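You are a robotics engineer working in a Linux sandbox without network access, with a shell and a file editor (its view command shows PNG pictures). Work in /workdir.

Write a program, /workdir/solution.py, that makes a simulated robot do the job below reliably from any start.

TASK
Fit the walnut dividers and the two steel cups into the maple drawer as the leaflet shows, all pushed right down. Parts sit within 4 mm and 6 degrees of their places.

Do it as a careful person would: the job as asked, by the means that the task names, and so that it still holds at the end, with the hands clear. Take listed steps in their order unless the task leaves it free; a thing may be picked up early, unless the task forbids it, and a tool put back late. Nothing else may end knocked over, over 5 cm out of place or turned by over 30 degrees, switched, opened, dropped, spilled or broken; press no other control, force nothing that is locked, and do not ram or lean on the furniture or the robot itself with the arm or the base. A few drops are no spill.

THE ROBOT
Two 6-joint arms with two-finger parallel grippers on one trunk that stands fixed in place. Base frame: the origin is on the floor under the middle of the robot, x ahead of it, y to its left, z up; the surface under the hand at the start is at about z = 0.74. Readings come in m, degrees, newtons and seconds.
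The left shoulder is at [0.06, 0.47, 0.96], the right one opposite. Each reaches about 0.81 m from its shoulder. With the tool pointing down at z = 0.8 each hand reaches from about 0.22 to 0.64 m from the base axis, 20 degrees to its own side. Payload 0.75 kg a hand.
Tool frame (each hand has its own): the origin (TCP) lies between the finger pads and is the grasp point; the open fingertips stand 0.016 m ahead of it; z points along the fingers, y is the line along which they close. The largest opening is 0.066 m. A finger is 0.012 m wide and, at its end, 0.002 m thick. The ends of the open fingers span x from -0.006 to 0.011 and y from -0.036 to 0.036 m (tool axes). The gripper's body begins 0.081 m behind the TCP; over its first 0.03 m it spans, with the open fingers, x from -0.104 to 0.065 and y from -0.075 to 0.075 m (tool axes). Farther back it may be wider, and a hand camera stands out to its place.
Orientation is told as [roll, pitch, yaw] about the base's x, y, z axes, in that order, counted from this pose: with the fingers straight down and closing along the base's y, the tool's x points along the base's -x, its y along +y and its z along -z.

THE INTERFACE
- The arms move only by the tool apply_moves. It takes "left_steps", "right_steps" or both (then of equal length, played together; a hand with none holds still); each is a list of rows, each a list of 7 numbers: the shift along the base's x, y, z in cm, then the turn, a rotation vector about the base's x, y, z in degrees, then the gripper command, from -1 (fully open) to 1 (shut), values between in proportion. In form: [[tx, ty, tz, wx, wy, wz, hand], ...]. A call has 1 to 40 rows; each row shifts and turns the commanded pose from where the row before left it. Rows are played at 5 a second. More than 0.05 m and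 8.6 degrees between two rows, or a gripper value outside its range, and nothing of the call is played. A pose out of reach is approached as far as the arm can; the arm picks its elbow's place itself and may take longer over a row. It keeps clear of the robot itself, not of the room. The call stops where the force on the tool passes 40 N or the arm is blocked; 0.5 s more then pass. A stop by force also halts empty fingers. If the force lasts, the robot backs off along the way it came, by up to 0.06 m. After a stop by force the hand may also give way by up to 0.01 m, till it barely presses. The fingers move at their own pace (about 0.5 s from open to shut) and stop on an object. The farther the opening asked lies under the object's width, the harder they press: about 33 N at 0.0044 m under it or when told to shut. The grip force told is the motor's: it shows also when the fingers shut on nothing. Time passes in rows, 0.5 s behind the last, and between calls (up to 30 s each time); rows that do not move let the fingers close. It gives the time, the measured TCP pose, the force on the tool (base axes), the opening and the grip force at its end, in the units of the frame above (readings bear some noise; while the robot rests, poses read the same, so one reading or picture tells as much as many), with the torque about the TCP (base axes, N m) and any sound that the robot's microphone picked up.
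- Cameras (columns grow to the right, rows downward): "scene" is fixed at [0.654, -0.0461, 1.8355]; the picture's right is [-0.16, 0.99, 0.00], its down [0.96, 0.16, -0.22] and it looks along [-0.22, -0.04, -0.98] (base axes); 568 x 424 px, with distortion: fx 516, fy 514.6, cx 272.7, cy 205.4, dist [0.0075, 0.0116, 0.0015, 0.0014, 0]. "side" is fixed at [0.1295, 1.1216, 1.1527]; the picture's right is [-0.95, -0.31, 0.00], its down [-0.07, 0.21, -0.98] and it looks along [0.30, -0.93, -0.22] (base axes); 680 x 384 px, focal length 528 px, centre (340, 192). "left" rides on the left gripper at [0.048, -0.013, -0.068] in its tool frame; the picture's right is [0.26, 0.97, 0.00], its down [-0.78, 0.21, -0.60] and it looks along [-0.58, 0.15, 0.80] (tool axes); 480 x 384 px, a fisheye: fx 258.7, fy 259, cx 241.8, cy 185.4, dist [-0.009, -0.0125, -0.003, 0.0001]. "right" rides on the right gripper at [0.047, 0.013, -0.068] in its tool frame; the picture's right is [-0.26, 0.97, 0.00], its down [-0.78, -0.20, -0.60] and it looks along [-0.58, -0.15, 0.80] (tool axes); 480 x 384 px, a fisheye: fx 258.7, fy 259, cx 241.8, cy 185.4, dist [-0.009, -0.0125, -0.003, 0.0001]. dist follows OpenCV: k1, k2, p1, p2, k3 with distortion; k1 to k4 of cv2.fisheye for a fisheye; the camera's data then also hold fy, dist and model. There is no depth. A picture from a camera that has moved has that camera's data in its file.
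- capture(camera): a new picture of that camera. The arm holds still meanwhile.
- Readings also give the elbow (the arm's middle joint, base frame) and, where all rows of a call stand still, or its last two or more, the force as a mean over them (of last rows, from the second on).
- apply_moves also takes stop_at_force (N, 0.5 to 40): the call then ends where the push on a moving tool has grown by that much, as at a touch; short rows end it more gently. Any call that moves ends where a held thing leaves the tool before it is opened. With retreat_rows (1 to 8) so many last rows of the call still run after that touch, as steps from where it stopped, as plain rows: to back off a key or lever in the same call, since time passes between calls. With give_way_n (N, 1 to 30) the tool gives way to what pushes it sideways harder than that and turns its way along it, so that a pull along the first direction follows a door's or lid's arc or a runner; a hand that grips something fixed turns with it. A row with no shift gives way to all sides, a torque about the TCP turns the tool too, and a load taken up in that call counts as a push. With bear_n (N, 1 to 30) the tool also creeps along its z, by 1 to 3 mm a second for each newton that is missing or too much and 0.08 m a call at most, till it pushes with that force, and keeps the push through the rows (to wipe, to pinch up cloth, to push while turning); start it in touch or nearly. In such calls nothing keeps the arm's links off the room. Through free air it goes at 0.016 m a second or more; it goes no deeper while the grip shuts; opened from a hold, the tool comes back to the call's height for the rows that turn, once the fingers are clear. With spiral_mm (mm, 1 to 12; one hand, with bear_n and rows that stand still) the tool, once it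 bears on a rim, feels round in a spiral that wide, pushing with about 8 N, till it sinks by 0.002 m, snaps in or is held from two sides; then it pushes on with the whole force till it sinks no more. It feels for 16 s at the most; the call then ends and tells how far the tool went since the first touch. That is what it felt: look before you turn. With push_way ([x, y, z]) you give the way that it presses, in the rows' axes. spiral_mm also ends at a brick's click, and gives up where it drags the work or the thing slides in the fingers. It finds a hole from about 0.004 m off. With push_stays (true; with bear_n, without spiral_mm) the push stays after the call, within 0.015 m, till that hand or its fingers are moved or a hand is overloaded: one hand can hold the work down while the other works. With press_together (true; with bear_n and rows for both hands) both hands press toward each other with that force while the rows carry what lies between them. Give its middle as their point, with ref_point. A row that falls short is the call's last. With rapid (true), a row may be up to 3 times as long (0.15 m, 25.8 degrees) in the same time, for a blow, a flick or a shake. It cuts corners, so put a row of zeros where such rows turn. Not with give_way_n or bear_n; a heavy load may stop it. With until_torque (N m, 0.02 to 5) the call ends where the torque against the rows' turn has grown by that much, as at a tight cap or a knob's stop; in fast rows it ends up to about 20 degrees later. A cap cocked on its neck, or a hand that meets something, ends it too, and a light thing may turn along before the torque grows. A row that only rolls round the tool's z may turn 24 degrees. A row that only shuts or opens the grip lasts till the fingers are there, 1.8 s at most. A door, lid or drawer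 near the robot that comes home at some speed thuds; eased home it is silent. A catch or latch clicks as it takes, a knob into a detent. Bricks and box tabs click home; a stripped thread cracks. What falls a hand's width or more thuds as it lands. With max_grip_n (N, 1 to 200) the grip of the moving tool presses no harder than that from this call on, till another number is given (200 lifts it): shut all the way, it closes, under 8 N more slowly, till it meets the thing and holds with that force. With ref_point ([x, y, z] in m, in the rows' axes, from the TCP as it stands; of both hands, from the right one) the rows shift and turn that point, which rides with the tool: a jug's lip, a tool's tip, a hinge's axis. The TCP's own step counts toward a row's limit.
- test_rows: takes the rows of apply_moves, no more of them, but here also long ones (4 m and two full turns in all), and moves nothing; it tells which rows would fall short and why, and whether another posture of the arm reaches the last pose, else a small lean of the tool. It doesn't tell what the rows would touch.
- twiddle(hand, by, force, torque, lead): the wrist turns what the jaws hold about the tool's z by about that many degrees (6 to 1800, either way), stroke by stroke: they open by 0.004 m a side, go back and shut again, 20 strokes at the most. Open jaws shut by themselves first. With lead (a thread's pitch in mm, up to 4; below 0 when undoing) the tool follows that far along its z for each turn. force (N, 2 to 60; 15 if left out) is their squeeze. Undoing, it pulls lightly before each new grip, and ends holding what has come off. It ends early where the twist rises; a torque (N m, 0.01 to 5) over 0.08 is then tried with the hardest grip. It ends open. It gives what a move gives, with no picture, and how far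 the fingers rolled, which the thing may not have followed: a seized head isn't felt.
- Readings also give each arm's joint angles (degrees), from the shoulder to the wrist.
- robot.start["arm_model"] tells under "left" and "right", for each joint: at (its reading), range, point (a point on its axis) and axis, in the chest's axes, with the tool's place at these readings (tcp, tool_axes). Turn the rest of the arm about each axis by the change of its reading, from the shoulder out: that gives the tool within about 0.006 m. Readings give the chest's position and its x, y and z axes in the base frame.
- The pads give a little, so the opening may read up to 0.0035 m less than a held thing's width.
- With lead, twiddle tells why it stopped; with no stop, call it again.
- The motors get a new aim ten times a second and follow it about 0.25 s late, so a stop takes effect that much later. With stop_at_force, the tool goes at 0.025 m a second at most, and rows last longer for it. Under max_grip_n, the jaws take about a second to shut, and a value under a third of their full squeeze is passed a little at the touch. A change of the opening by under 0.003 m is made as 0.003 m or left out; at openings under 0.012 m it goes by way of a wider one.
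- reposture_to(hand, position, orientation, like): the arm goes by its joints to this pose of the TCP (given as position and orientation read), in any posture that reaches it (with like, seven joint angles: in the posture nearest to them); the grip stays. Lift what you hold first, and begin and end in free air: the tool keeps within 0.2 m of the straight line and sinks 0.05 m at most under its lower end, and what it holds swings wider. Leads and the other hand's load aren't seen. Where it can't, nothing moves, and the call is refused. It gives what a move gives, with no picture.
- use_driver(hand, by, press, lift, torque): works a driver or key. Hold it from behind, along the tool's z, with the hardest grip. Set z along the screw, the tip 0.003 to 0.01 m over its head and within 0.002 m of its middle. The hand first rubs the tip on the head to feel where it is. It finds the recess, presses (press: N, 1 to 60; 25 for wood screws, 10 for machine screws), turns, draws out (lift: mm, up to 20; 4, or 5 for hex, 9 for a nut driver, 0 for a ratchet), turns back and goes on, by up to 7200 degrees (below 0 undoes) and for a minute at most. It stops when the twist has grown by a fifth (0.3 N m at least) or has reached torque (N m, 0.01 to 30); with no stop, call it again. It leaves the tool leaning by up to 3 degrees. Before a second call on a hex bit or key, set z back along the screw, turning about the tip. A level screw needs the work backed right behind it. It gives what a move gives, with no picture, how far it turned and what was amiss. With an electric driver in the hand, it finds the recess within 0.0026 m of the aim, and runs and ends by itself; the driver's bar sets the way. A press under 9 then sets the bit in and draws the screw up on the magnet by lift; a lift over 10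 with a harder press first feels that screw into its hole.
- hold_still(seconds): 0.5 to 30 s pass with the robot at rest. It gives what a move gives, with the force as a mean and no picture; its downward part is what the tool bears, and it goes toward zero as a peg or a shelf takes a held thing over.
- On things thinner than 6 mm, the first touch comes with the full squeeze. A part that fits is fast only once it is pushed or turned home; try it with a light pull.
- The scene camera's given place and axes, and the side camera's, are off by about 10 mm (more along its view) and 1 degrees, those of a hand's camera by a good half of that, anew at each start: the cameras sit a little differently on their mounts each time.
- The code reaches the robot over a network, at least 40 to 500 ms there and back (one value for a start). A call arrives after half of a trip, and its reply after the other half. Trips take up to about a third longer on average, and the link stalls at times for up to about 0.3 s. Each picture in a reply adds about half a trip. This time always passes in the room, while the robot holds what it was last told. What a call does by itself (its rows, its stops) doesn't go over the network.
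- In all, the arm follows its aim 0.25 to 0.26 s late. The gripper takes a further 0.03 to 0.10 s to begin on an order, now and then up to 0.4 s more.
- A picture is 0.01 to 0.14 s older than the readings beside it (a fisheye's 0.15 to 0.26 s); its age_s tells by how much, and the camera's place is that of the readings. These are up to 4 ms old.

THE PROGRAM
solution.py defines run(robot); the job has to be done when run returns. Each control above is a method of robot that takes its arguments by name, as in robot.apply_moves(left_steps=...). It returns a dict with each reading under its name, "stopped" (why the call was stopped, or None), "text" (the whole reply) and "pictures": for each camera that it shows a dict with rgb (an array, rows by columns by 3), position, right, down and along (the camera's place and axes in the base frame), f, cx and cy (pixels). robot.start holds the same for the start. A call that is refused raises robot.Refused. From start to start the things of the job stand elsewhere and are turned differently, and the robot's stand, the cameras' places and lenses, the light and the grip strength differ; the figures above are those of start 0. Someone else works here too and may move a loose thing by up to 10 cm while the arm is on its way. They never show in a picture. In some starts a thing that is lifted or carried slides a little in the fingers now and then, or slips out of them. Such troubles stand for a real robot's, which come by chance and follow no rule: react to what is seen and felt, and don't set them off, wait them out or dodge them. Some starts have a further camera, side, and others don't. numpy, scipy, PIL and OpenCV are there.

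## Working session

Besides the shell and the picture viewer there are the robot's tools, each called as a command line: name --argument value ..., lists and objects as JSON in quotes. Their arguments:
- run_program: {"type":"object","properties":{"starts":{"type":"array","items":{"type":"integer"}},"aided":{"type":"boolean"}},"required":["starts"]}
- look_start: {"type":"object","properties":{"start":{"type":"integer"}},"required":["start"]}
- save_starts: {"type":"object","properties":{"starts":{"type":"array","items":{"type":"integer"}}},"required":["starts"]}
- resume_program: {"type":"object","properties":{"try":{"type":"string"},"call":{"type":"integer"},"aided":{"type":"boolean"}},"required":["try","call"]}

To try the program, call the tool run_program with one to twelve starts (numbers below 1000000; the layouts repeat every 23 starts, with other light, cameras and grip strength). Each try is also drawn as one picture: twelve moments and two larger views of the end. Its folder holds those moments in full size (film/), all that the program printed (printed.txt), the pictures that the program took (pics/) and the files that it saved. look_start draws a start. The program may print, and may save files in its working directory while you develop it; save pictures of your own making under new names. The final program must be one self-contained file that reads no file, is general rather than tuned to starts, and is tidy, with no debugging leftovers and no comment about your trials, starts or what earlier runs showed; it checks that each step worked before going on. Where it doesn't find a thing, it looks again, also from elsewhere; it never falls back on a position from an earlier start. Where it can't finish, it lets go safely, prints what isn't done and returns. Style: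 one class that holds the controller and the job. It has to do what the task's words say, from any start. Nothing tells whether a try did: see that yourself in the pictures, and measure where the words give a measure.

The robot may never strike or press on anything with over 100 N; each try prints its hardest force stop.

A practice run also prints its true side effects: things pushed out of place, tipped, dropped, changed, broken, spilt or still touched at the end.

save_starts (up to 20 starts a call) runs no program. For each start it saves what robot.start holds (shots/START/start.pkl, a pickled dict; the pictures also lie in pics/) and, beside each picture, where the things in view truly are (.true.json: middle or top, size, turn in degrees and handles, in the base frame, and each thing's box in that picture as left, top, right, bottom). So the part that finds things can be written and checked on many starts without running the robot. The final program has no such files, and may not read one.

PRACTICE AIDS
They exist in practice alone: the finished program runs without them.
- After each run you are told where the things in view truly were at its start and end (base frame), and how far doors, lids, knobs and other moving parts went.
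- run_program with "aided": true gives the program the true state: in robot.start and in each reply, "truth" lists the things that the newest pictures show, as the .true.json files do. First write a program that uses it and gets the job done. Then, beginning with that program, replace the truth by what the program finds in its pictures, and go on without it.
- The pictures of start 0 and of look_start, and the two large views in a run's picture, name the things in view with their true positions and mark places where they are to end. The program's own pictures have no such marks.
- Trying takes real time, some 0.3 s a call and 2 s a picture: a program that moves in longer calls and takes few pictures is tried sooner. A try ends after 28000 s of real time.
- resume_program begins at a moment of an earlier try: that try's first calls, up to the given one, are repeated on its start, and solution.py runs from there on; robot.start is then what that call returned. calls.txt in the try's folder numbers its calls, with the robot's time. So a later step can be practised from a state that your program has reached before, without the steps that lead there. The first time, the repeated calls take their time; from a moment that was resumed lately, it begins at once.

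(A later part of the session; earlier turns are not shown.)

```bash
cd /workdir; ls; wc -l src/*; cat src/a_head.py
```

```text
anA.py
anA2.py
build.sh
core.py
dev.py
ed.py
expA.py
expB.py
fit2.py
fit3.py
fitgeo.py
kin.py
lib0.py
mont.py
ov.py
ov2.py
pics
runs
shots
solution.py
src
src_010
start0
t1.py
t2.py
t3.py
t4.py
t5.py
t6.py
t7.py
t_bench.py
t_col.py
t_col2.py
t_find.py
t_fric.py
t_fric2.py
t_fric3.py
t_fric4.py
t_fric5.py
t_fric6.py
t_fric7.py
t_gate.py
t_mock.py
t_plan.py
t_rack.py
t_tau.py
t_tau2.py
t_track.py
tmp
vis.py
zoom.py
  273 src/a_head.py
  101 src/b_model.py
  247 src/c_eyes.py
   92 src/c_find.py
  134 src/d_move.py
  122 src/e_plan.py
  300 src/f_job.py
   77 src/z_dev.py
 1346 total
"""Fits the walnut dividers and the steel cups into the maple drawer, in the leaflet's order."""
from collections import Counter
from contextlib import suppress
from itertools import islice, permutations, product
from types import SimpleNamespace

import cv2
import numpy as np
from scipy.linalg import block_diag
from scipy.ndimage import gaussian_filter1d
from scipy.spatial.transform import Rotation

MM = 1e-3
DEG = np.pi / 180
TABLE = 0.74
AIR, MAPLE, WALNUT, PAINT, STEEL = range(5)

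# The drawer in mm: u runs from its front to its back, v across it, both from the middle of its inside.
HALF_U, HALF_V, WALL, RIM, FLOOR, GROOVE = 151.5, 111.5, 13.7, 74.5, 9.0, 4.0
LONG_V, CROSS_U, SHORT_U = (-49.4, 18.8), 91.6, 30.0
PART_SIZES = {"long": (308, 12, 50), "cross": (228, 7, 50), "medium": (92, 7, 50),
              "short": (61, 7, 50), "cup": (54, 54, 72)}
SHEET = 1.2
NAMES = {"long": "long divider", "cross": "notched cross divider", "medium": "medium divider", "short": "short divider",
         "cup": "steel cup", "drawer": "drawer", "leaflet": "leaflet",
         "long rest": "rest of the long dividers", "short rest": "rest of the short dividers"}
WEIGHTS = {"long": 1.2, "cross": 0.5, "medium": 0.2, "short": 0.15, "cup": 1.0}
# The leaflet's steps: kind, u, v, turn in degrees, and the heights over its seat at which the part meets an edge.
PLACES = [("long", 0, LONG_V[0], 0, [65.5]), ("long", 0, LONG_V[1], 0, [65.5]),
          ("cross", CROSS_U, 0, 90, [65.5, 50, 24]), ("cross", -CROSS_U, 0, 90, [65.5, 50, 24]),
          ("medium", SHORT_U, 68.6, 90, [65.5, 50]), ("medium", -SHORT_U, 68.6, 90, [65.5, 50]),
          ("short", SHORT_U, -15.3, 90, [50]), ("short", -SHORT_U, -83.9, 90, [65.5, 50]),
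          ("cup", 123.3, -83.4, 0, [65.5, 50]), ("cup", -123.3, -83.4, 0, [65.5, 50])]
# The rests: half length and half width, and the dividers that stand on each.
RESTS = {"long rest": ((105, 100), [("long", 0, 79.7), ("long", 0, 26.8), ("cross", 0, -26.0), ("cross", 0, -78.8)]),
         "short rest": ((110, 45), [("medium", 55, 27.5), ("medium", 55, -27.5), ("short", -70, 27.5), ("short", -70, -27.5)])}

CELL = 3 * MM
CHART = np.stack(np.meshgrid(np.arange(0.12, 0.96, CELL), np.arange(-0.69, 0.69, CELL), [TABLE], indexing="ij"), -1)[:, :, 0]

JOINT_AXES = np.eye(3)[[2, 1, 1, 2, 1, 2]]
JOINT_RANGE = np.array([[-100, -60, 16, -120, 15, -168], [100, 76, 155, 120, 120, 168]]) * DEG
# Each joint's friction, and what it gains in friction and in sag for a metre of the hand's leverage.
FRICTION, DRAG, SAG = np.array([[0.085, 0.03, 0.34, 0.15, 0.14, 0.12], [0, 1.65, 0, 0, 0, 0], [0, 2.67, 0.96, 2.76, 3.68, 0]]) * DEG
FULL_GAP = 66 * MM
HOVER = 32 * MM
GRIP = np.dtype([("pose", float, (4, 4)), ("width", float), ("cost", float)])


class Failure(Exception):
    """The job cannot be finished."""


class Setback(Failure):
    """A step did not work, but the job may go on after a new look."""


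class Record(SimpleNamespace):
    """Named values; two records are equal only if they are the same one."""
    __eq__, __ne__, __hash__ = object.__eq__, object.__ne__, object.__hash__


def frame(rotation=np.eye(3), position=(0, 0, 0)):
    pose = np.eye(4)
    pose[:3, :3], pose[:3, 3] = rotation, position
    return pose


def shift(x=0.0, y=0.0, z=0.0):
    return frame(position=(x, y, z))


def turn(x=0.0, y=0.0, z=0.0):
    return frame(cv2.Rodrigues(np.array([x, y, z], float))[0])


def inverse(pose):
    return np.linalg.inv(pose)


def apply(pose, points):
    return points @ pose[:3, :3].T + pose[:3, 3]


def motion(twist, pivot=np.zeros(3)):
    """The rigid motion that turns about pivot by twist[3:] and shifts it by twist[:3]."""
    return shift(*(pivot + twist[:3])) @ turn(*twist[3:]) @ shift(*-pivot)


def twist_between(start, end):
    """Shift and rotation vector, in base axes, from one pose to another."""
    return np.r_[end[:3, 3] - start[:3, 3], Rotation.from_matrix(end[:3, :3] @ start[:3, :3].T).as_rotvec()]


def carry(pose, pivot):
    """Maps a twist in the axes of pose, about its origin, to base axes about pivot."""
    matrix = np.kron(np.eye(2), pose[:3, :3])
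    matrix[:3, 3:] = np.cross(pose[:3, :3].T, pivot - pose[:3, 3]).T
    return matrix


def ramp(value, low, high):
    return np.clip((value - low) / (high - low), 0, 1)


def camera_pose(picture):
    axes = np.array([picture["right"], picture["down"], picture["along"]], float).T
    return frame(Rotation.from_matrix(axes).as_matrix(), picture["position"])


def project(picture, points):
    """Pixels of points that are given in the camera's axes."""
    x, y, z = np.moveaxis(points, -1, 0)
    k = picture.get("dist", np.zeros(5))
    if picture.get("model") == "fisheye":
        radius = np.hypot(x, y) + 1e-12
        angle = np.minimum(np.arctan2(radius, z), 1.5)
        gain = angle * np.polyval([*k[3::-1], 1], angle ** 2) / radius
        a, b = x * gain, y * gain
    else:
        x, y = x / np.maximum(z, MM), y / np.maximum(z, MM)
        square = np.minimum(x * x + y * y, 2)
        gain = np.polyval([k[4], k[1], k[0], 1], square)
        a = x * gain + 2 * k[2] * x * y + k[3] * (square + 2 * x * x)
        b = y * gain + k[2] * (square + 2 * y * y) + 2 * k[3] * x * y
    return np.stack([picture["f"] * a + picture["cx"],
                     picture.get("fy", picture["f"]) * b + picture["cy"]], -1)


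def bulk(blocks):
    """A shape that is only avoided, from boxes (x0, x1, y0, y1, z0, z1 in mm)."""
    return Record(boxes=np.array(blocks, float).reshape(-1, 3, 2).transpose(0, 2, 1) * MM)


def solid(blocks, cuts=()):
    """A shape that is also looked for: blocks minus cuts, with points along its outer edges."""
    boxes = np.array([*blocks, *cuts], float) * MM
    grid = [np.unique(boxes[:, 2 * a:2 * a + 2]) for a in range(3)]
    filled = np.zeros([len(g) + 1 for g in grid], bool)
    for i, box in enumerate(boxes):
        cells = [slice(*np.searchsorted(grid[a], box[2 * a:2 * a + 2]) + 1) for a in range(3)]
        filled[tuple(cells)] = i < len(blocks)
    points, ways, labels, ranks = [], [], [], []
    for a in range(3):
        b, c = (a + 1) % 3, (a + 2) % 3
        cell = filled.transpose(a, b, c)
        code = cell[:, :-1, :-1] + 2 * cell[:, 1:, :-1] + 4 * cell[:, :-1, 1:] + 8 * cell[:, 1:, 1:]
        for j, k in np.ndindex(code.shape[1:]):
            changes = np.flatnonzero(np.diff(code[:, j, k]))
            for first, last in zip(changes, changes[1:]):
                if code[first + 1, j, k] in (1, 2, 4, 8):
                    count = max(1, round((grid[a][last] - grid[a][first]) / (1.5 * MM)))
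                    line = np.zeros((count, 3))
                    line[:, a] = np.linspace(grid[a][first], grid[a][last], 2 * count + 1)[1::2]
                    line[:, b], line[:, c] = grid[b][j], grid[c][k]
                    points.append(line)
                    ways.append(np.tile(np.eye(3)[a], (count, 1)))
                    labels.append(np.full(count, len(labels)))
                    ranks.append(np.arange(count) - count // 2)
    cover, left = [], filled.copy()
    while left.any():
        low = np.argwhere(left)[0]
        high = low + 1
        for a in (2, 0, 1):
            while filled[tuple(map(slice, low, high + np.eye(3, dtype=int)[a]))].all():
                high[a] += 1
        left[tuple(map(slice, low, high))] = False
        cover.append([[grid[a][corner[a] - 1] for a in range(3)] for corner in (low, high)])
    return Record(boxes=np.array(cover), points=np.vstack(points), ways=np.vstack(ways),
                  labels=np.concatenate(labels), ranks=np.concatenate(ranks))


def block(x, y, z):
    return (-x / 2, x / 2, -y / 2, y / 2, -z / 2, z / 2)


def make_shapes():
    u, v = HALF_U + WALL, HALF_V + WALL
    cuts = {
        "drawer": [(-HALF_U, HALF_U, -HALF_V, HALF_V, FLOOR, RIM),
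                   *[(-HALF_U - GROOVE, HALF_U + GROOVE, at - 6.7, at + 6.7, FLOOR, RIM) for at in LONG_V],
                   *[(at - 4.3, at + 4.3, -HALF_V - GROOVE, HALF_V + GROOVE, FLOOR, RIM)
                     for at in (-CROSS_U, -SHORT_U, SHORT_U, CROSS_U)]],
        "long": [*[(at - 4.2, at + 4.2, -6, 6, -0.5, 25) for at in (-CROSS_U, CROSS_U)],
                 *[(at - 4.2, at + 4.2, y, y + 3, -25, 25) for at in (-SHORT_U, SHORT_U) for y in (-6, 3)]],
        "cross": [(at - 6.9, at + 6.9, -3.5, 3.5, -25, 1) for at in LONG_V],
        "cup": [(-25.8, 25.8, -25.8, 25.8, -34.8, 36)]}
    shapes = {kind: solid([block(*size)], cuts.get(kind, ())) for kind, size in PART_SIZES.items()}
    shapes["drawer"] = solid([(-u, u, -v, v, 0, RIM), (-u - 18.8, -u, -137, 137, 0, 100)], cuts["drawer"])
    shapes["leaflet"] = bulk([(-97 + 18.5 * i, 97, -210, 210, 0, 26.5 * (i + 1)) for i in range(10)])
    shapes["table"] = bulk([(-500, 1500, -1200, 1200, -100, 0), (-500, 150, -1200, 1200, 0, 130)])
    shapes["forearm"] = bulk([(-35, 35, -40, 40, -40, 300)])
    shapes.update({kind: bulk([(-x, x, -y, y, 0, 19)]) for kind, ((x, y), _) in RESTS.items()})
    return shapes


def hand_shape(gap, fingers=True, sweep=0):
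    """The gripper with its cameras in tool axes, and the room that it takes to draw back by sweep mm."""
    slices = [(-4, 8, 3, 11, 16), (-6, 10, 5, 6, 11), (-9, 11, 8, -1, 6), (-12, 12, 11, -9, -1),
              (-16, 14, 15, -18, -9), (-20, 17, 20, -30, -18), (-25, 22, 25, -42, -30), (-27, 31, 28, -81, -42)]
    half = gap / 2 / MM
    blades = [(x0, x1, *sorted([side * half, side * (half + y)]), z0, z1)
              for x0, x1, y, z0, z1 in slices for side in (-1, 1)]
    body = [(-27, 27, -75, 75, -108, -81), (40, 66, -27, 27, -92, -62), (-110, -30, -22, 22, -148, -97), (-35, 35, -35, 35, -225, -108)]
    return bulk(np.subtract(blades * fingers + body, (0, 0, 0, 0, sweep, 0)))


def openings(width):
    """The openings with which to approach a grip of some width and to let it go."""
    return min(width + 28 * MM, FULL_GAP), width + 7 * MM


def distance(shape, poses, other, other_pose):
    """A lower bound on the gap between shape, at each of poses, and another shape."""
    relative = inverse(other_pose) @ np.reshape(poses, (-1, 4, 4))
    own = relative[:, :3, :3].transpose(0, 2, 1)
    crossed = np.cross(own[:, :, None], np.eye(3)).reshape(-1, 9, 3) + [1e-9, 0, 0]
    axes = np.concatenate([own, np.broadcast_to(np.eye(3), own.shape),
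                           crossed / np.linalg.norm(crossed, axis=2, keepdims=True)], 1)
    turned = axes @ relative[:, :3, :3]
    middles = turned @ shape.boxes.mean(1).T + axes @ relative[:, :3, 3:]
    halves = np.abs(turned) @ np.diff(shape.boxes, axis=1)[:, 0].T / 2
    gaps = np.full(len(relative), np.inf)
    for low, high in other.boxes:
        apart = np.abs(middles - (axes @ (low + high) / 2)[..., None]) - halves - (np.abs(axes) @ (high - low) / 2)[..., None]
        gaps = np.minimum(gaps, apart.max(1).min(1))
    return gaps


def forward(arm, angles):
    """The tool's pose, how it moves with each joint, and the forearm's pose."""
    pose, joints = shift(*arm.shoulder), []
    for axis, angle, link in zip(JOINT_AXES, angles, arm.links):
        pose = pose @ turn(*axis * angle)
        joints.append(pose)
        pose = pose @ shift(z=link)
    axes = np.array([joint[:3, :3] @ axis for joint, axis in zip(joints, JOINT_AXES)])
    levers = pose[:3, 3] - np.array(joints)[:, :3, 3]
    return pose, np.c_[np.cross(axes, levers), axes].T, joints[2]


def command(arm, angles, leads):
    """The pose to ask for so that the soft joints stop at angles, coming from below (lead 1) or above (-1); and their friction."""
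    pose, levers, _ = forward(arm, angles)
    leverage = np.cross(levers[3:].T, 0.1 * pose[:3, 2])[:, 2] - levers[2]
    friction = FRICTION + DRAG * np.abs(leverage)
    aim = forward(arm, angles - SAG * leverage + leads * friction)[0]
    return motion(arm.bias, aim[:3, 3]) @ aim, friction


def backward(arm, poses):
    """Joint angles for tool poses; the elbow is straight for those out of reach."""
    upper, fore, hand = arm.links[[1, 2, 4]]
    x, y, z = np.moveaxis(poses[..., :3, 3] - hand * poses[..., :3, 2] - arm.shoulder, -1, 0)
    waist = np.arctan2(y, x)
    elbow = np.arccos(np.clip((x * x + y * y + z * z - upper ** 2 - fore ** 2) / (2 * upper * fore), -1, 1))
    lift = np.arctan2(np.hypot(x, y), z) - np.arctan2(fore * np.sin(elbow), upper + fore * np.cos(elbow))
    forearm = Rotation.from_euler("ZY", np.stack([waist, lift + elbow], -1).reshape(-1, 2)).as_matrix()
    wrist = forearm.reshape(*waist.shape, 3, 3).swapaxes(-1, -2) @ poses[..., :3, :3]
    return np.stack([waist, lift, elbow, np.arctan2(wrist[..., 1, 2], wrist[..., 0, 2]),
                     np.arccos(np.clip(wrist[..., 2, 2], -1, 1)), np.arctan2(wrist[..., 2, 1], -wrist[..., 2, 0])], -1)


def strain(arm, poses):
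    """A cost that grows as poses near the arm's limits, and is infinite beyond them."""
    angles = backward(arm, poses)
    spare = np.minimum(angles - JOINT_RANGE[0], JOINT_RANGE[1] - angles).min(-1) / DEG
    return np.where(spare > 0, 2 * ramp(spare, 18, 0) ** 2, np.inf)



MEETINGS = np.array([shift(x, y, TABLE + z) @ turn(y=-tip * DEG) @ turn(z=yaw * DEG) for x, y, z, tip, yaw in
                     product((0.36, 0.42), (-0.06, 0, 0.06), (0.17, 0.22), (0, 25), range(0, 360, 20))])
```

```bash
cd /workdir; cat src/b_model.py src/c_eyes.py
```

```text
class DrawerFitter:
    """Keeps one estimate of the arms, cameras and things, corrects it by every picture, and does the job."""

    def __init__(self, robot):
        self.robot = robot
        self.shapes = make_shapes()
        self.nodes, self.doubt = [], np.zeros((0, 0))
        self.arms = [self.add_arm(name, side) for name, side in (("left", 1), ("right", -1))]
        self.scene = self.add("camera", None, camera_pose(robot.start["pictures"]["scene"]), 8, 0.8,
                              name="scene", gain=None)
        self.add("table", None, shift(z=TABLE), 0, 0)
        self.drawer, self.parts, self.things, self.table_top = None, [], [], None
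        self.last_scores = []
        self.places = [Record(kind=kind, part=None, mouth=gates[0] * MM, gates=np.array(gates) * MM,
                              local=shift(u * MM, v * MM, (FLOOR + PART_SIZES[kind][2] / 2) * MM) @ turn(z=yaw * DEG))
                       for kind, u, v, yaw, gates in PLACES]

    # The estimate: a tree of poses with one covariance, six numbers for each node.

    def add(self, kind, parent, local, shifts, turns, **more):
        first = len(self.doubt)
        node = Record(slot=slice(first, first + 6), kind=kind, shape=self.shapes.get(kind), **more)
        self.nodes.append(node)
        self.doubt = block_diag(self.doubt, np.zeros((6, 6)))
        self.settle(node, parent, local, shifts, turns)
        return node

    def add_arm(self, name, side):
        start = self.robot.start
        model = start["arm_model"][name]
        shoulder, elbow, wrist, tool = *np.array(model["point"])[[1, 3, 5]], np.array(model["tcp"])
        upper, fore, hand = np.linalg.norm([elbow - shoulder, wrist - elbow, tool - wrist], axis=1)
        arm = Record(shoulder=shoulder + start["chest position"], links=np.array([0, upper, fore, 0, hand, 0]))
        reading = self.reading(start, name)
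        angles = backward(arm, reading)
        arm = self.add("hand", None, reading, 0, 0, name=name, side=side, **vars(arm), angles=angles, errors=np.zeros(6),
                       bias=np.zeros(6), leads=np.array([0, 0.4, 0.4, 0, 0.4, 0]), gap=start[name + "_finger_gap"], grip=-1.0,
                       held=None, width=0.0, intended=None)
        arm.aim = command(arm, angles, arm.leads)[0]
        self.doubt[arm.slot, arm.slot] += np.diag(np.array([1.5, 1.5, 2, 2, 2, 2]) * DEG) ** 2
        mount = inverse(reading) @ camera_pose(start["pictures"][name])
        arm.camera = self.add("camera", arm, mount, 0.5, 0, name=name, gain=None)
        swing = np.linalg.inv(carry(mount, np.zeros(3)))[:, 3:] * 0.6 * DEG
        self.doubt[arm.camera.slot, arm.camera.slot] += swing @ swing.T
        return arm

    @staticmethod
    def reading(reply, name):
        rotation = Rotation.from_euler("xyz", reply[name + "_orientation"], degrees=True).as_matrix()
        return frame(rotation @ np.diag([-1.0, 1, -1]), reply[name + "_position"])

    def settle(self, node, parent, local, shifts, turns):
        """Starts a node's estimate afresh, with deviations in mm and degrees along its own axes."""
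        node.parent, node.local = parent, local
        self.doubt[node.slot], self.doubt[:, node.slot] = 0, 0
        self.unsettle(node, shifts, turns)
        self.refresh()

    def unsettle(self, node, shifts, turns):
        self.doubt[node.slot, node.slot] += np.diag(np.r_[np.ones(3) * shifts * MM, np.ones(3) * turns * DEG] ** 2 + 1e-14)

    def refresh(self):
        for node in self.nodes:
            if node.kind == "hand":
                node.local, node.levers, node.forearm = forward(node, node.angles + node.errors)
                node.shape = hand_shape(node.gap)
        for node in self.nodes:
            node.pose, parent = node.local, node.parent
            while parent:
                node.pose, parent = parent.local @ node.pose, parent.parent

    def levers(self, node, pivot):
        """How a node moves about pivot with each number of the estimate."""
        matrix = np.zeros((6, len(self.doubt)))
        while node:
            matrix[:, node.slot] = (carry(shift(*node.pose[:3, 3]), pivot) @ node.levers if node.kind == "hand"
                                    else carry(node.pose, pivot))
            node = node.parent
        return matrix

    def nudge(self, step):
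        for node in self.nodes:
            if node.kind == "hand":
                node.errors = node.errors + step[node.slot]
            else:
                node.local = node.local @ motion(step[node.slot])
        self.refresh()

    def remember(self):
        return [(node, dict(vars(node))) for node in self.nodes], self.doubt.copy()

    def recall(self, memory):
        for node, state in memory[0]:
            vars(node).update(state)
        self.doubt = memory[1].copy()

    def family(self, node):
        """The visible things that move as one with a node."""
        return [node] * (node.kind not in RESTS) + [part for part in self.parts if part.parent is node]

    # Seeing: the things' modelled edges are fitted to the edges in a picture.

    def shoot(self, camera, picture=None):
        """Takes a picture and scales its colours so that lit maple has a green of 1."""
        picture = picture or self.robot.capture(camera=camera.name)["pictures"][camera.name]
        image = cv2.GaussianBlur(picture["rgb"].astype(np.float32), (0, 0), 0.7)
        colours = image[::3, ::3].reshape(-1, 3)
        red, yellow = -np.diff(np.log(colours + 3)).T
        maple = (red > 0.05) & (red < 0.36) & (yellow > 0.25) & (yellow < 0.66) & (yellow > 1.25 * red) & (colours[:, 1] > 70)
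        if camera.gain is None or maple.mean() > 0.15:
            camera.gain = np.full(3, 140.0)
            if maple.sum() > 200:
                maple &= yellow > np.percentile(yellow[maple], 80) - 0.14
                green = np.percentile(colours[maple, 1], 85)
                maple &= colours[:, 1] > 0.75 * green
                camera.gain = green * np.exp([np.median(red[maple]) - 0.18, 0, 0.38 - np.median(yellow[maple])])
        if camera.parent:
            clear = self.finger_mask(picture, camera.local, camera.parent.gap)
            self.doubt[camera.parent.slot, camera.parent.slot] += np.eye(6) * (0.03 * DEG) ** 2
        else:
            clear = np.pad(np.ones(np.subtract(image.shape[:2], 8), bool), 4)
        return Record(camera=camera, picture=picture, clear=clear, gap=camera.parent and camera.parent.gap,
                      image=image / camera.gain.astype(np.float32))

    @staticmethod
    def finger_mask(picture, mount, gap):
        """Which pixels of a hand camera are free of its fingers and of the lens's rim."""
        clear = np.zeros(picture["rgb"].shape[:2], np.uint8)
        cv2.circle(clear, (round(picture["cx"]), round(picture["cy"])), round(1.02 * picture["f"]), 1, -1)
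        blade = [(6.5, 1.1, 16), (6.5, 0, 16), (-2.4, 0, 14.4), (17, 23, -36), (17, 6, -36), (-26, 6, -45), (-26, 23, -45)]
        knuckle = [(18 + 11 * np.cos(a), y, -50 + 11 * np.sin(a)) for a in np.arange(12) * np.pi / 6 for y in (6, 26)]
        root = [(x, y, z) for x in (-27, 14) for y in (6, 25) for z in (-45, -85)]
        for hull in map(np.array, (blade, knuckle, root)):
            dense = (hull[:, None, None] + (hull - hull[:, None])[:, :, None] * np.linspace(0, 1, 5)[:, None]).reshape(-1, 3)
            for side in (-1, 1):
                pixels = project(picture, apply(inverse(mount), (dense * MM + [0, gap / 2, 0]) * [1, side, 1]))
                cv2.fillConvexPoly(clear, cv2.convexHull(np.round(pixels).astype(np.int32)), 0)
        return cv2.erode(clear, np.ones((9, 9), np.uint8), borderValue=0) > 0

    def calibrate(self, camera, shots):
        """Shifts a hand camera's estimate until the fingers' modelled outlines lie on those in its pictures."""
        lines = np.array([[[8.18, 4.81, 11.88], [13.93, 15.75, -15.21]], [[-4.34, 0.69, 9.61], [-15.13, 3.58, -21.25]]]) * MM
        for reach, deviation in ((40, 5 * MM), (8, 1.5 * MM), (4, 0.5 * MM)):
            offsets, back, slopes, strengths = np.arange(-reach - 4, reach + 4.01, 0.5), inverse(camera.local), [], []
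            for shot, side in product(shots, (1, -1)):
                ends = (lines + [0, shot.gap / 2, 0]) * [1, side, 1]
                way = np.repeat(ends[:, 1] - ends[:, 0], 16, 0)
                points = np.repeat(ends[:, 0], 16, 0) + way * np.tile(np.linspace(0, 1, 16), 2)[:, None]
                pixels, ahead, inside, *moved = (project(shot.picture, apply(back, each)) for each in (
                    points, points + 0.01 * way, ends.mean((0, 1)), *(points - 1e-5 * np.eye(3)[:, None])))
                normal = (ahead - pixels)[:, ::-1] * [-1, 1]
                normal *= (np.sign((normal * (pixels - inside)).sum(1)) / np.linalg.norm(normal, axis=1))[:, None]
                slopes.append(((np.array(moved) - pixels) * normal).sum(2).T / 1e-5)
                colours = cv2.remap(shot.image, (pixels[:, None] + offsets[:, None] * normal[:, None]).astype(np.float32), None,
                                    cv2.INTER_LINEAR, borderMode=cv2.BORDER_REPLICATE)
                change = np.linalg.norm(np.gradient(colours, axis=1), axis=2)
                peak = (change > np.roll(change, 1, 1)) & (change >= np.roll(change, -1, 1)) & (np.abs(offsets) <= reach)
                dark = self.materials(colours)[AIR]
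                strengths.append(peak * ramp(change, 0.01, 0.05) * np.roll(dark, 6, 1) * (1 - np.roll(dark, -6, 1)))
            camera.local = shift(*deviation * self.search(np.vstack(slopes) * deviation, offsets, np.vstack(strengths))) @ camera.local
        self.refresh()
        for shot in shots:
            shot.clear = self.finger_mask(shot.picture, camera.local, shot.gap)

    @staticmethod
    def materials(colours):
        """How well colours suit each material; the first entry is for the dark robot."""
        logs = np.log(colours + 0.025)
        light, red, yellow = logs[..., 1], logs[..., 0] - logs[..., 1], logs[..., 1] - logs[..., 2]
        hue, blur = red - yellow * (0.8 - 0.33 * np.minimum(yellow, 1.2)), 0.06 * ramp(light, -1.2, -2.4)
        maple = ramp(yellow, 0.14, 0.27) * ramp(hue - blur, 0.04, -0.02) * ramp(light, -3.0, -2.3)
        walnut = ramp(red, 0.04, 0.1) * ramp(hue + blur, -0.035, 0.015) * ramp(light + 1.5 * np.minimum(red, 0.4), 0.45, 0.15)
        paint = ramp(yellow, 0.36, 0.24) * ramp(light, -1.1, -0.7) * ramp(red, -0.09, -0.03)
        steel = ramp(yellow, 0.42, 0.28) * ramp(red, 0.3, 0.2)
        dark = ramp(light, -0.7, -1.0) * ramp(red + yellow, 0.5, 0.35)
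        return np.stack([dark, maple, walnut, paint, steel])

    @staticmethod
    def finish(thing, hit, upward):
        """Material and rough brightness of points on a thing."""
        x, y, z = np.abs(hit.T) / MM
        if thing.kind == "drawer":
            paint = hit[:, 0] / MM < 0.01 - HALF_U - WALL
            beyond = np.maximum(x - HALF_U, y - HALF_V)
            groove = (z < RIM - 0.01) & (beyond > 0.01) & (beyond < WALL / 2)
            shade = np.where(groove, 0.4, np.where(upward, np.where(z > 20, 1.0, 0.8), 0.62))
            return np.where(paint, PAINT, MAPLE), np.where(paint, np.where(upward, 1.4, 0.9), shade)
        if thing.kind == "cup":
            return STEEL, np.where(upward & (z > 30), 1.2, 0.4)
        if thing.kind == "hand":
            return AIR, 0
        groove = (y < 5.9) & (x < 150) & (thing.kind == "long")
        return WALNUT, np.where(upward & (z > 24), 0.38, np.where(groove, 0.15, 0.21))

    def surfaces(self, camera, targets):
        """For rays from a camera through targets: distance, material, shade and face number of the first hit."""
        nearest = np.full(len(targets), np.inf)
        material, shade, face, grazing = (np.zeros(len(targets), kind) for kind in (int, float, float, bool))
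        things = [self.drawer, *self.parts, *[arm for arm in self.arms if arm is not camera.parent]]
        for number, thing in enumerate(filter(None, things)):
            back = inverse(thing.pose)
            start = apply(back, camera.pose[:3, 3])
            way = apply(back, targets) - start
            slope = 1 / np.where(np.abs(way) < 1e-12, 1e-12, way).T[:, :, None]
            low, high = (thing.shape.boxes - start).transpose(1, 2, 0)[:, :, None]
            enter = np.minimum(low * slope, high * slope)
            near = enter.max(0)
            near[(near > np.maximum(low * slope, high * slope).min(0)) | (near < 0)] = np.inf
            box = near.argmin(1)
            rays = np.flatnonzero(near[np.arange(len(box)), box] < nearest)
            nearest[rays] = near[rays, box[rays]]
            axis = enter[:, rays, box[rays]].argmax(0)
            hit = start + way[rays] * nearest[rays, None]
            face[rays] = 10 * number + 3 * axis + 1.5 + hit[np.arange(len(rays)), axis]
            material[rays], shade[rays] = self.finish(thing, hit, np.abs(thing.pose[2, axis]) > 0.7)
            grazing[rays] = (np.abs(way[rays, axis]) < 0.17 * np.linalg.norm(way[rays], axis=1)) & (material[rays] == WALNUT)
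        return nearest, material, shade, face, grazing

    def outline(self, shot, bodies, spacing):
        """The edge points of bodies that the camera should see, and what should lie on either side of them."""
        points = np.vstack([apply(body.pose, body.shape.points) for body in bodies])
        ways = np.vstack([body.shape.ways @ body.pose[:3, :3].T for body in bodies])
        labels = np.concatenate([body.shape.labels + 1000 * i for i, body in enumerate(bodies)])
        ranks = np.concatenate([body.shape.ranks for body in bodies])
        back, origin = inverse(shot.camera.pose), shot.camera.pose[:3, 3]
        pixels = project(shot.picture, apply(back, points))
        tangent = project(shot.picture, apply(back, points + 1.5 * MM * ways)) - pixels
        step = np.linalg.norm(tangent, axis=1) + 1e-9
        column, row = np.clip(np.round(pixels), 0, np.array(shot.clear.shape[::-1]) - 1).astype(int).T
        keep = shot.clear[row, column] & (step > 0.25) & (ranks % np.clip(np.round(spacing / step), 1, 50) == 0)
        keep[keep] = self.surfaces(shot.camera, points[keep])[0] > 0.998
        points, labels, pixels, tangent = points[keep], labels[keep], pixels[keep], tangent[keep] / step[keep, None]
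        normal = tangent[:, ::-1] * [-1, 1]
        slope = np.stack([((project(shot.picture, apply(back, points + 1e-5 * e)) - pixels) * normal).sum(1)
                          for e in np.eye(3)], 1) / 1e-5
        probes = points + np.array([-2.6, -0.3, 0.3, 2.6])[:, None, None] * slope / (slope ** 2).sum(1)[:, None]
        _, material, shade, face, grazing = (v.reshape(4, -1) for v in self.surfaces(shot.camera, probes.reshape(-1, 3)))
        same = np.abs(np.diff(face, axis=0)) < 1e-5
        real = ((material[0] != material[3]) | (np.abs(shade[0] - shade[3]) > 0.05)) & ~same[1]
        sweep, moves = np.c_[slope, np.cross(points - origin, slope)], np.zeros((len(points), len(self.doubt)))
        for i, body in enumerate(bodies):
            moves[labels // 1000 == i] = sweep[labels // 1000 == i] @ (self.levers(body, origin) - self.levers(shot.camera, origin))
        edges = dict(pixels=pixels, tangent=tangent, normal=normal, labels=labels, alone=same[0] & same[2] & ~grazing.any(0),
                     scale=np.linalg.norm(slope, axis=1), moves=moves, material=material[::3].T,
                     sign=np.sign(shade[3] - shade[0]) * ~(grazing | np.isin(material, (AIR, STEEL)))[::3].any(0))
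        return Record(**{name: values[real] for name, values in edges.items()})

    def candidates(self, shot, edges, reach):
        """Offsets across each edge point, the strength of fitting picture edges there, and how much a lack of them tells."""
        offsets = np.arange(-reach - 3, reach + 3.01, 0.5)
        places = (edges.pixels[:, None, None] + offsets[:, None, None] * edges.normal[:, None, None]
                  + np.arange(-2, 3)[:, None] * edges.tangent[:, None, None]).astype(np.float32)
        places = places.reshape(len(places), -1, 2)
        colours = cv2.remap(shot.image, places, None, cv2.INTER_LINEAR, borderMode=cv2.BORDER_REPLICATE)
        colours = colours.reshape(len(places), len(offsets), 5, 3).mean(2)
        clear = cv2.remap(shot.clear.astype(np.uint8), places[:, 2::5], None, cv2.INTER_NEAREST)
        level = gaussian_filter1d(colours.mean(2), 5, axis=1) + 0.12
        change = np.gradient(colours, 0.5, axis=1)
        bright = change.mean(2)
        tint = np.linalg.norm(change - bright[..., None] * colours / (colours.mean(2, keepdims=True) + 0.02), axis=2)
        unknown = np.isin(edges.material, (AIR, STEEL))
        mixed = edges.material[:, :1] != edges.material[:, 1:]
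        response = np.hypot(bright, np.where(mixed, 1, 0.5) * tint)
        suits, rows, sides = self.materials(colours), np.arange(len(places)), []
        for side, roll in ((0, 5), (1, -5)):
            own, other = edges.material[:, side], edges.material[:, 1 - side]
            suit = np.where((own == AIR)[:, None], 1 - 0.7 * suits[other, rows] * (other != STEEL)[:, None], suits[own, rows])
            sides.append(np.roll(0.15 + 0.85 * suit, roll, 1))
        fitting = sides[0] * sides[1]
        before, after = np.roll(response, 1, 1), np.roll(response, -1, 1)
        peak = (response > before) & (response >= after) & (np.abs(offsets) <= reach) & (clear > 0)
        peak &= response > 0.6 * np.maximum(np.roll(response, 4, 1), np.roll(response, -4, 1))
        contrast = (response / level / 0.03) ** 2
        strength = peak * contrast / (1 + contrast) * fitting * np.where(edges.sign[:, None] * bright < 0, np.where(mixed, 0.8, 0.45), 1)
        exact = offsets + 0.25 * (before - after) / np.minimum(before - 2 * response + after, -1e-9)
        middle = len(offsets) // 2
        hidden = ((suits[0][:, [middle - 5, middle + 5]] > 0.5) & ~unknown).any(1)
        return offsets, strength, np.where(peak, exact, 0), ~hidden * (1 - 0.7 * fitting[:, middle] * ~unknown.all(1))

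    @staticmethod
    def search(moves, offsets, strength):
        """The step, in standard deviations, that puts the most edge points on picture edges."""
        _, sizes, basis = np.linalg.svd(moves / np.sqrt(len(moves)), full_matrices=False)
        basis = basis[:np.clip((sizes > 0.4).sum(), 1, 7)]
        moves, size, rows = moves @ basis.T, len(basis), np.arange(len(moves))
        products = (moves[:, :, None] * moves[:, None]).reshape(len(moves), -1)
        tables = {}
        for blur in (5.0, 3.0, 1.8, 1.0):
            mass, pull = (gaussian_filter1d(values, 2 * blur, axis=1, mode="constant") * 5 * blur
                          for values in (strength, strength * offsets))
            tables[blur] = mass, pull / (mass + 1e-9)

        def cells(guesses):
            return np.clip(np.round((guesses @ moves.T - offsets[0]) * 2), 0, len(offsets) - 1).astype(int)

        def best(guesses, blur, count):
            scores = np.minimum(tables[blur][0][rows, cells(guesses)], 1).sum(1) - 1.5 * (guesses ** 2).sum(1)
            return guesses[np.argsort(-scores)[:count]]

        def improve(guesses, blurs):
            for blur in blurs:
                index = cells(guesses)
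                mass, pull = (table[rows, index] for table in tables[blur])
                weight = mass / (mass + 0.25) / (3 * blur) ** 2
                normal = (weight @ products).reshape(-1, size, size) + np.eye(size)
                guesses = np.linalg.solve(normal, ((weight * pull) @ moves)[..., None])[..., 0]
            return guesses

        random = np.random.default_rng(0)
        soft = np.linalg.cholesky(np.linalg.inv(moves.T @ moves / len(moves) / 16 + np.eye(size)))
        guesses = np.vstack([np.zeros(size), best(random.normal(size=(1500, size)), 3.0, 120)])
        guesses = np.vstack([improve(guesses[:40], (5.0, 5.0)), guesses])
        for _ in range(3):
            leaders = best(improve(guesses, (3.0, 3.0, 1.8, 1.8, 1.8, 1.0, 1.0)), 1.0, 12)
            guesses = np.vstack([leaders, np.repeat(leaders, 9, 0) + random.normal(size=(108, size)) @ soft.T])
        return leaders[0] @ basis

    def fit(self, shot, bodies):
        """Corrects the estimate by the edges of bodies in a picture, and gives the share of them that is there."""
        root, total = np.linalg.cholesky(self.doubt + 1e-14 * np.eye(len(self.doubt))), np.zeros(len(self.doubt))
        unit = np.eye(len(total))
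        for stage in ("wide", "near", 2.5, 1.5, 1.5):
            edges = self.outline(shot, bodies, 7 if isinstance(stage, str) else 4.5)
            if len(edges.pixels) < 10:
                return 0.0
            moves = edges.moves @ root
            if isinstance(stage, str):
                scope = unit if stage == "wide" else np.linalg.cholesky(np.linalg.inv(unit + moves.T @ moves / len(moves) / 25))
                reach = int(np.clip(2.5 * np.percentile(np.linalg.norm(moves @ scope, axis=1), 80) + 2, 4, 45))
                step = scope @ self.search(moves @ scope, *self.candidates(shot, edges, reach)[:2])
            else:
                _, strength, exact, telling = self.candidates(shot, edges, 3)
                choice = (strength * np.exp(-0.5 * (exact / stage) ** 2)).argmax(1)
                found, offset = (values[np.arange(len(choice)), choice] for values in (strength, exact))
                _, edge, crowd = np.unique(edges.labels, return_inverse=True, return_counts=True)
                bevel = np.hypot(0.12, 0.15 * MM * edges.scale)
                trust = found ** 2 * np.where(edges.alone, 1, 0.15) / (0.45 ** 2 + crowd[edge] * bevel ** 2)
                step = np.zeros(len(total))
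                for _ in range(4):
                    miss = offset - moves @ step
                    weighted = moves.T * trust / (1 + (miss / (0.35 + bevel) / stage) ** 2) ** 2
                    step = np.linalg.solve(weighted @ moves + unit, weighted @ offset - total)
                hit = (found > 0.25) & (np.abs(miss) < 0.8 + 1.5 * bevel)
            self.nudge(root @ step)
            total += step
        self.doubt = root @ np.linalg.solve(weighted @ moves + unit, root.T)
        return hit.sum() / (np.maximum(hit, telling).sum() + 3)
```

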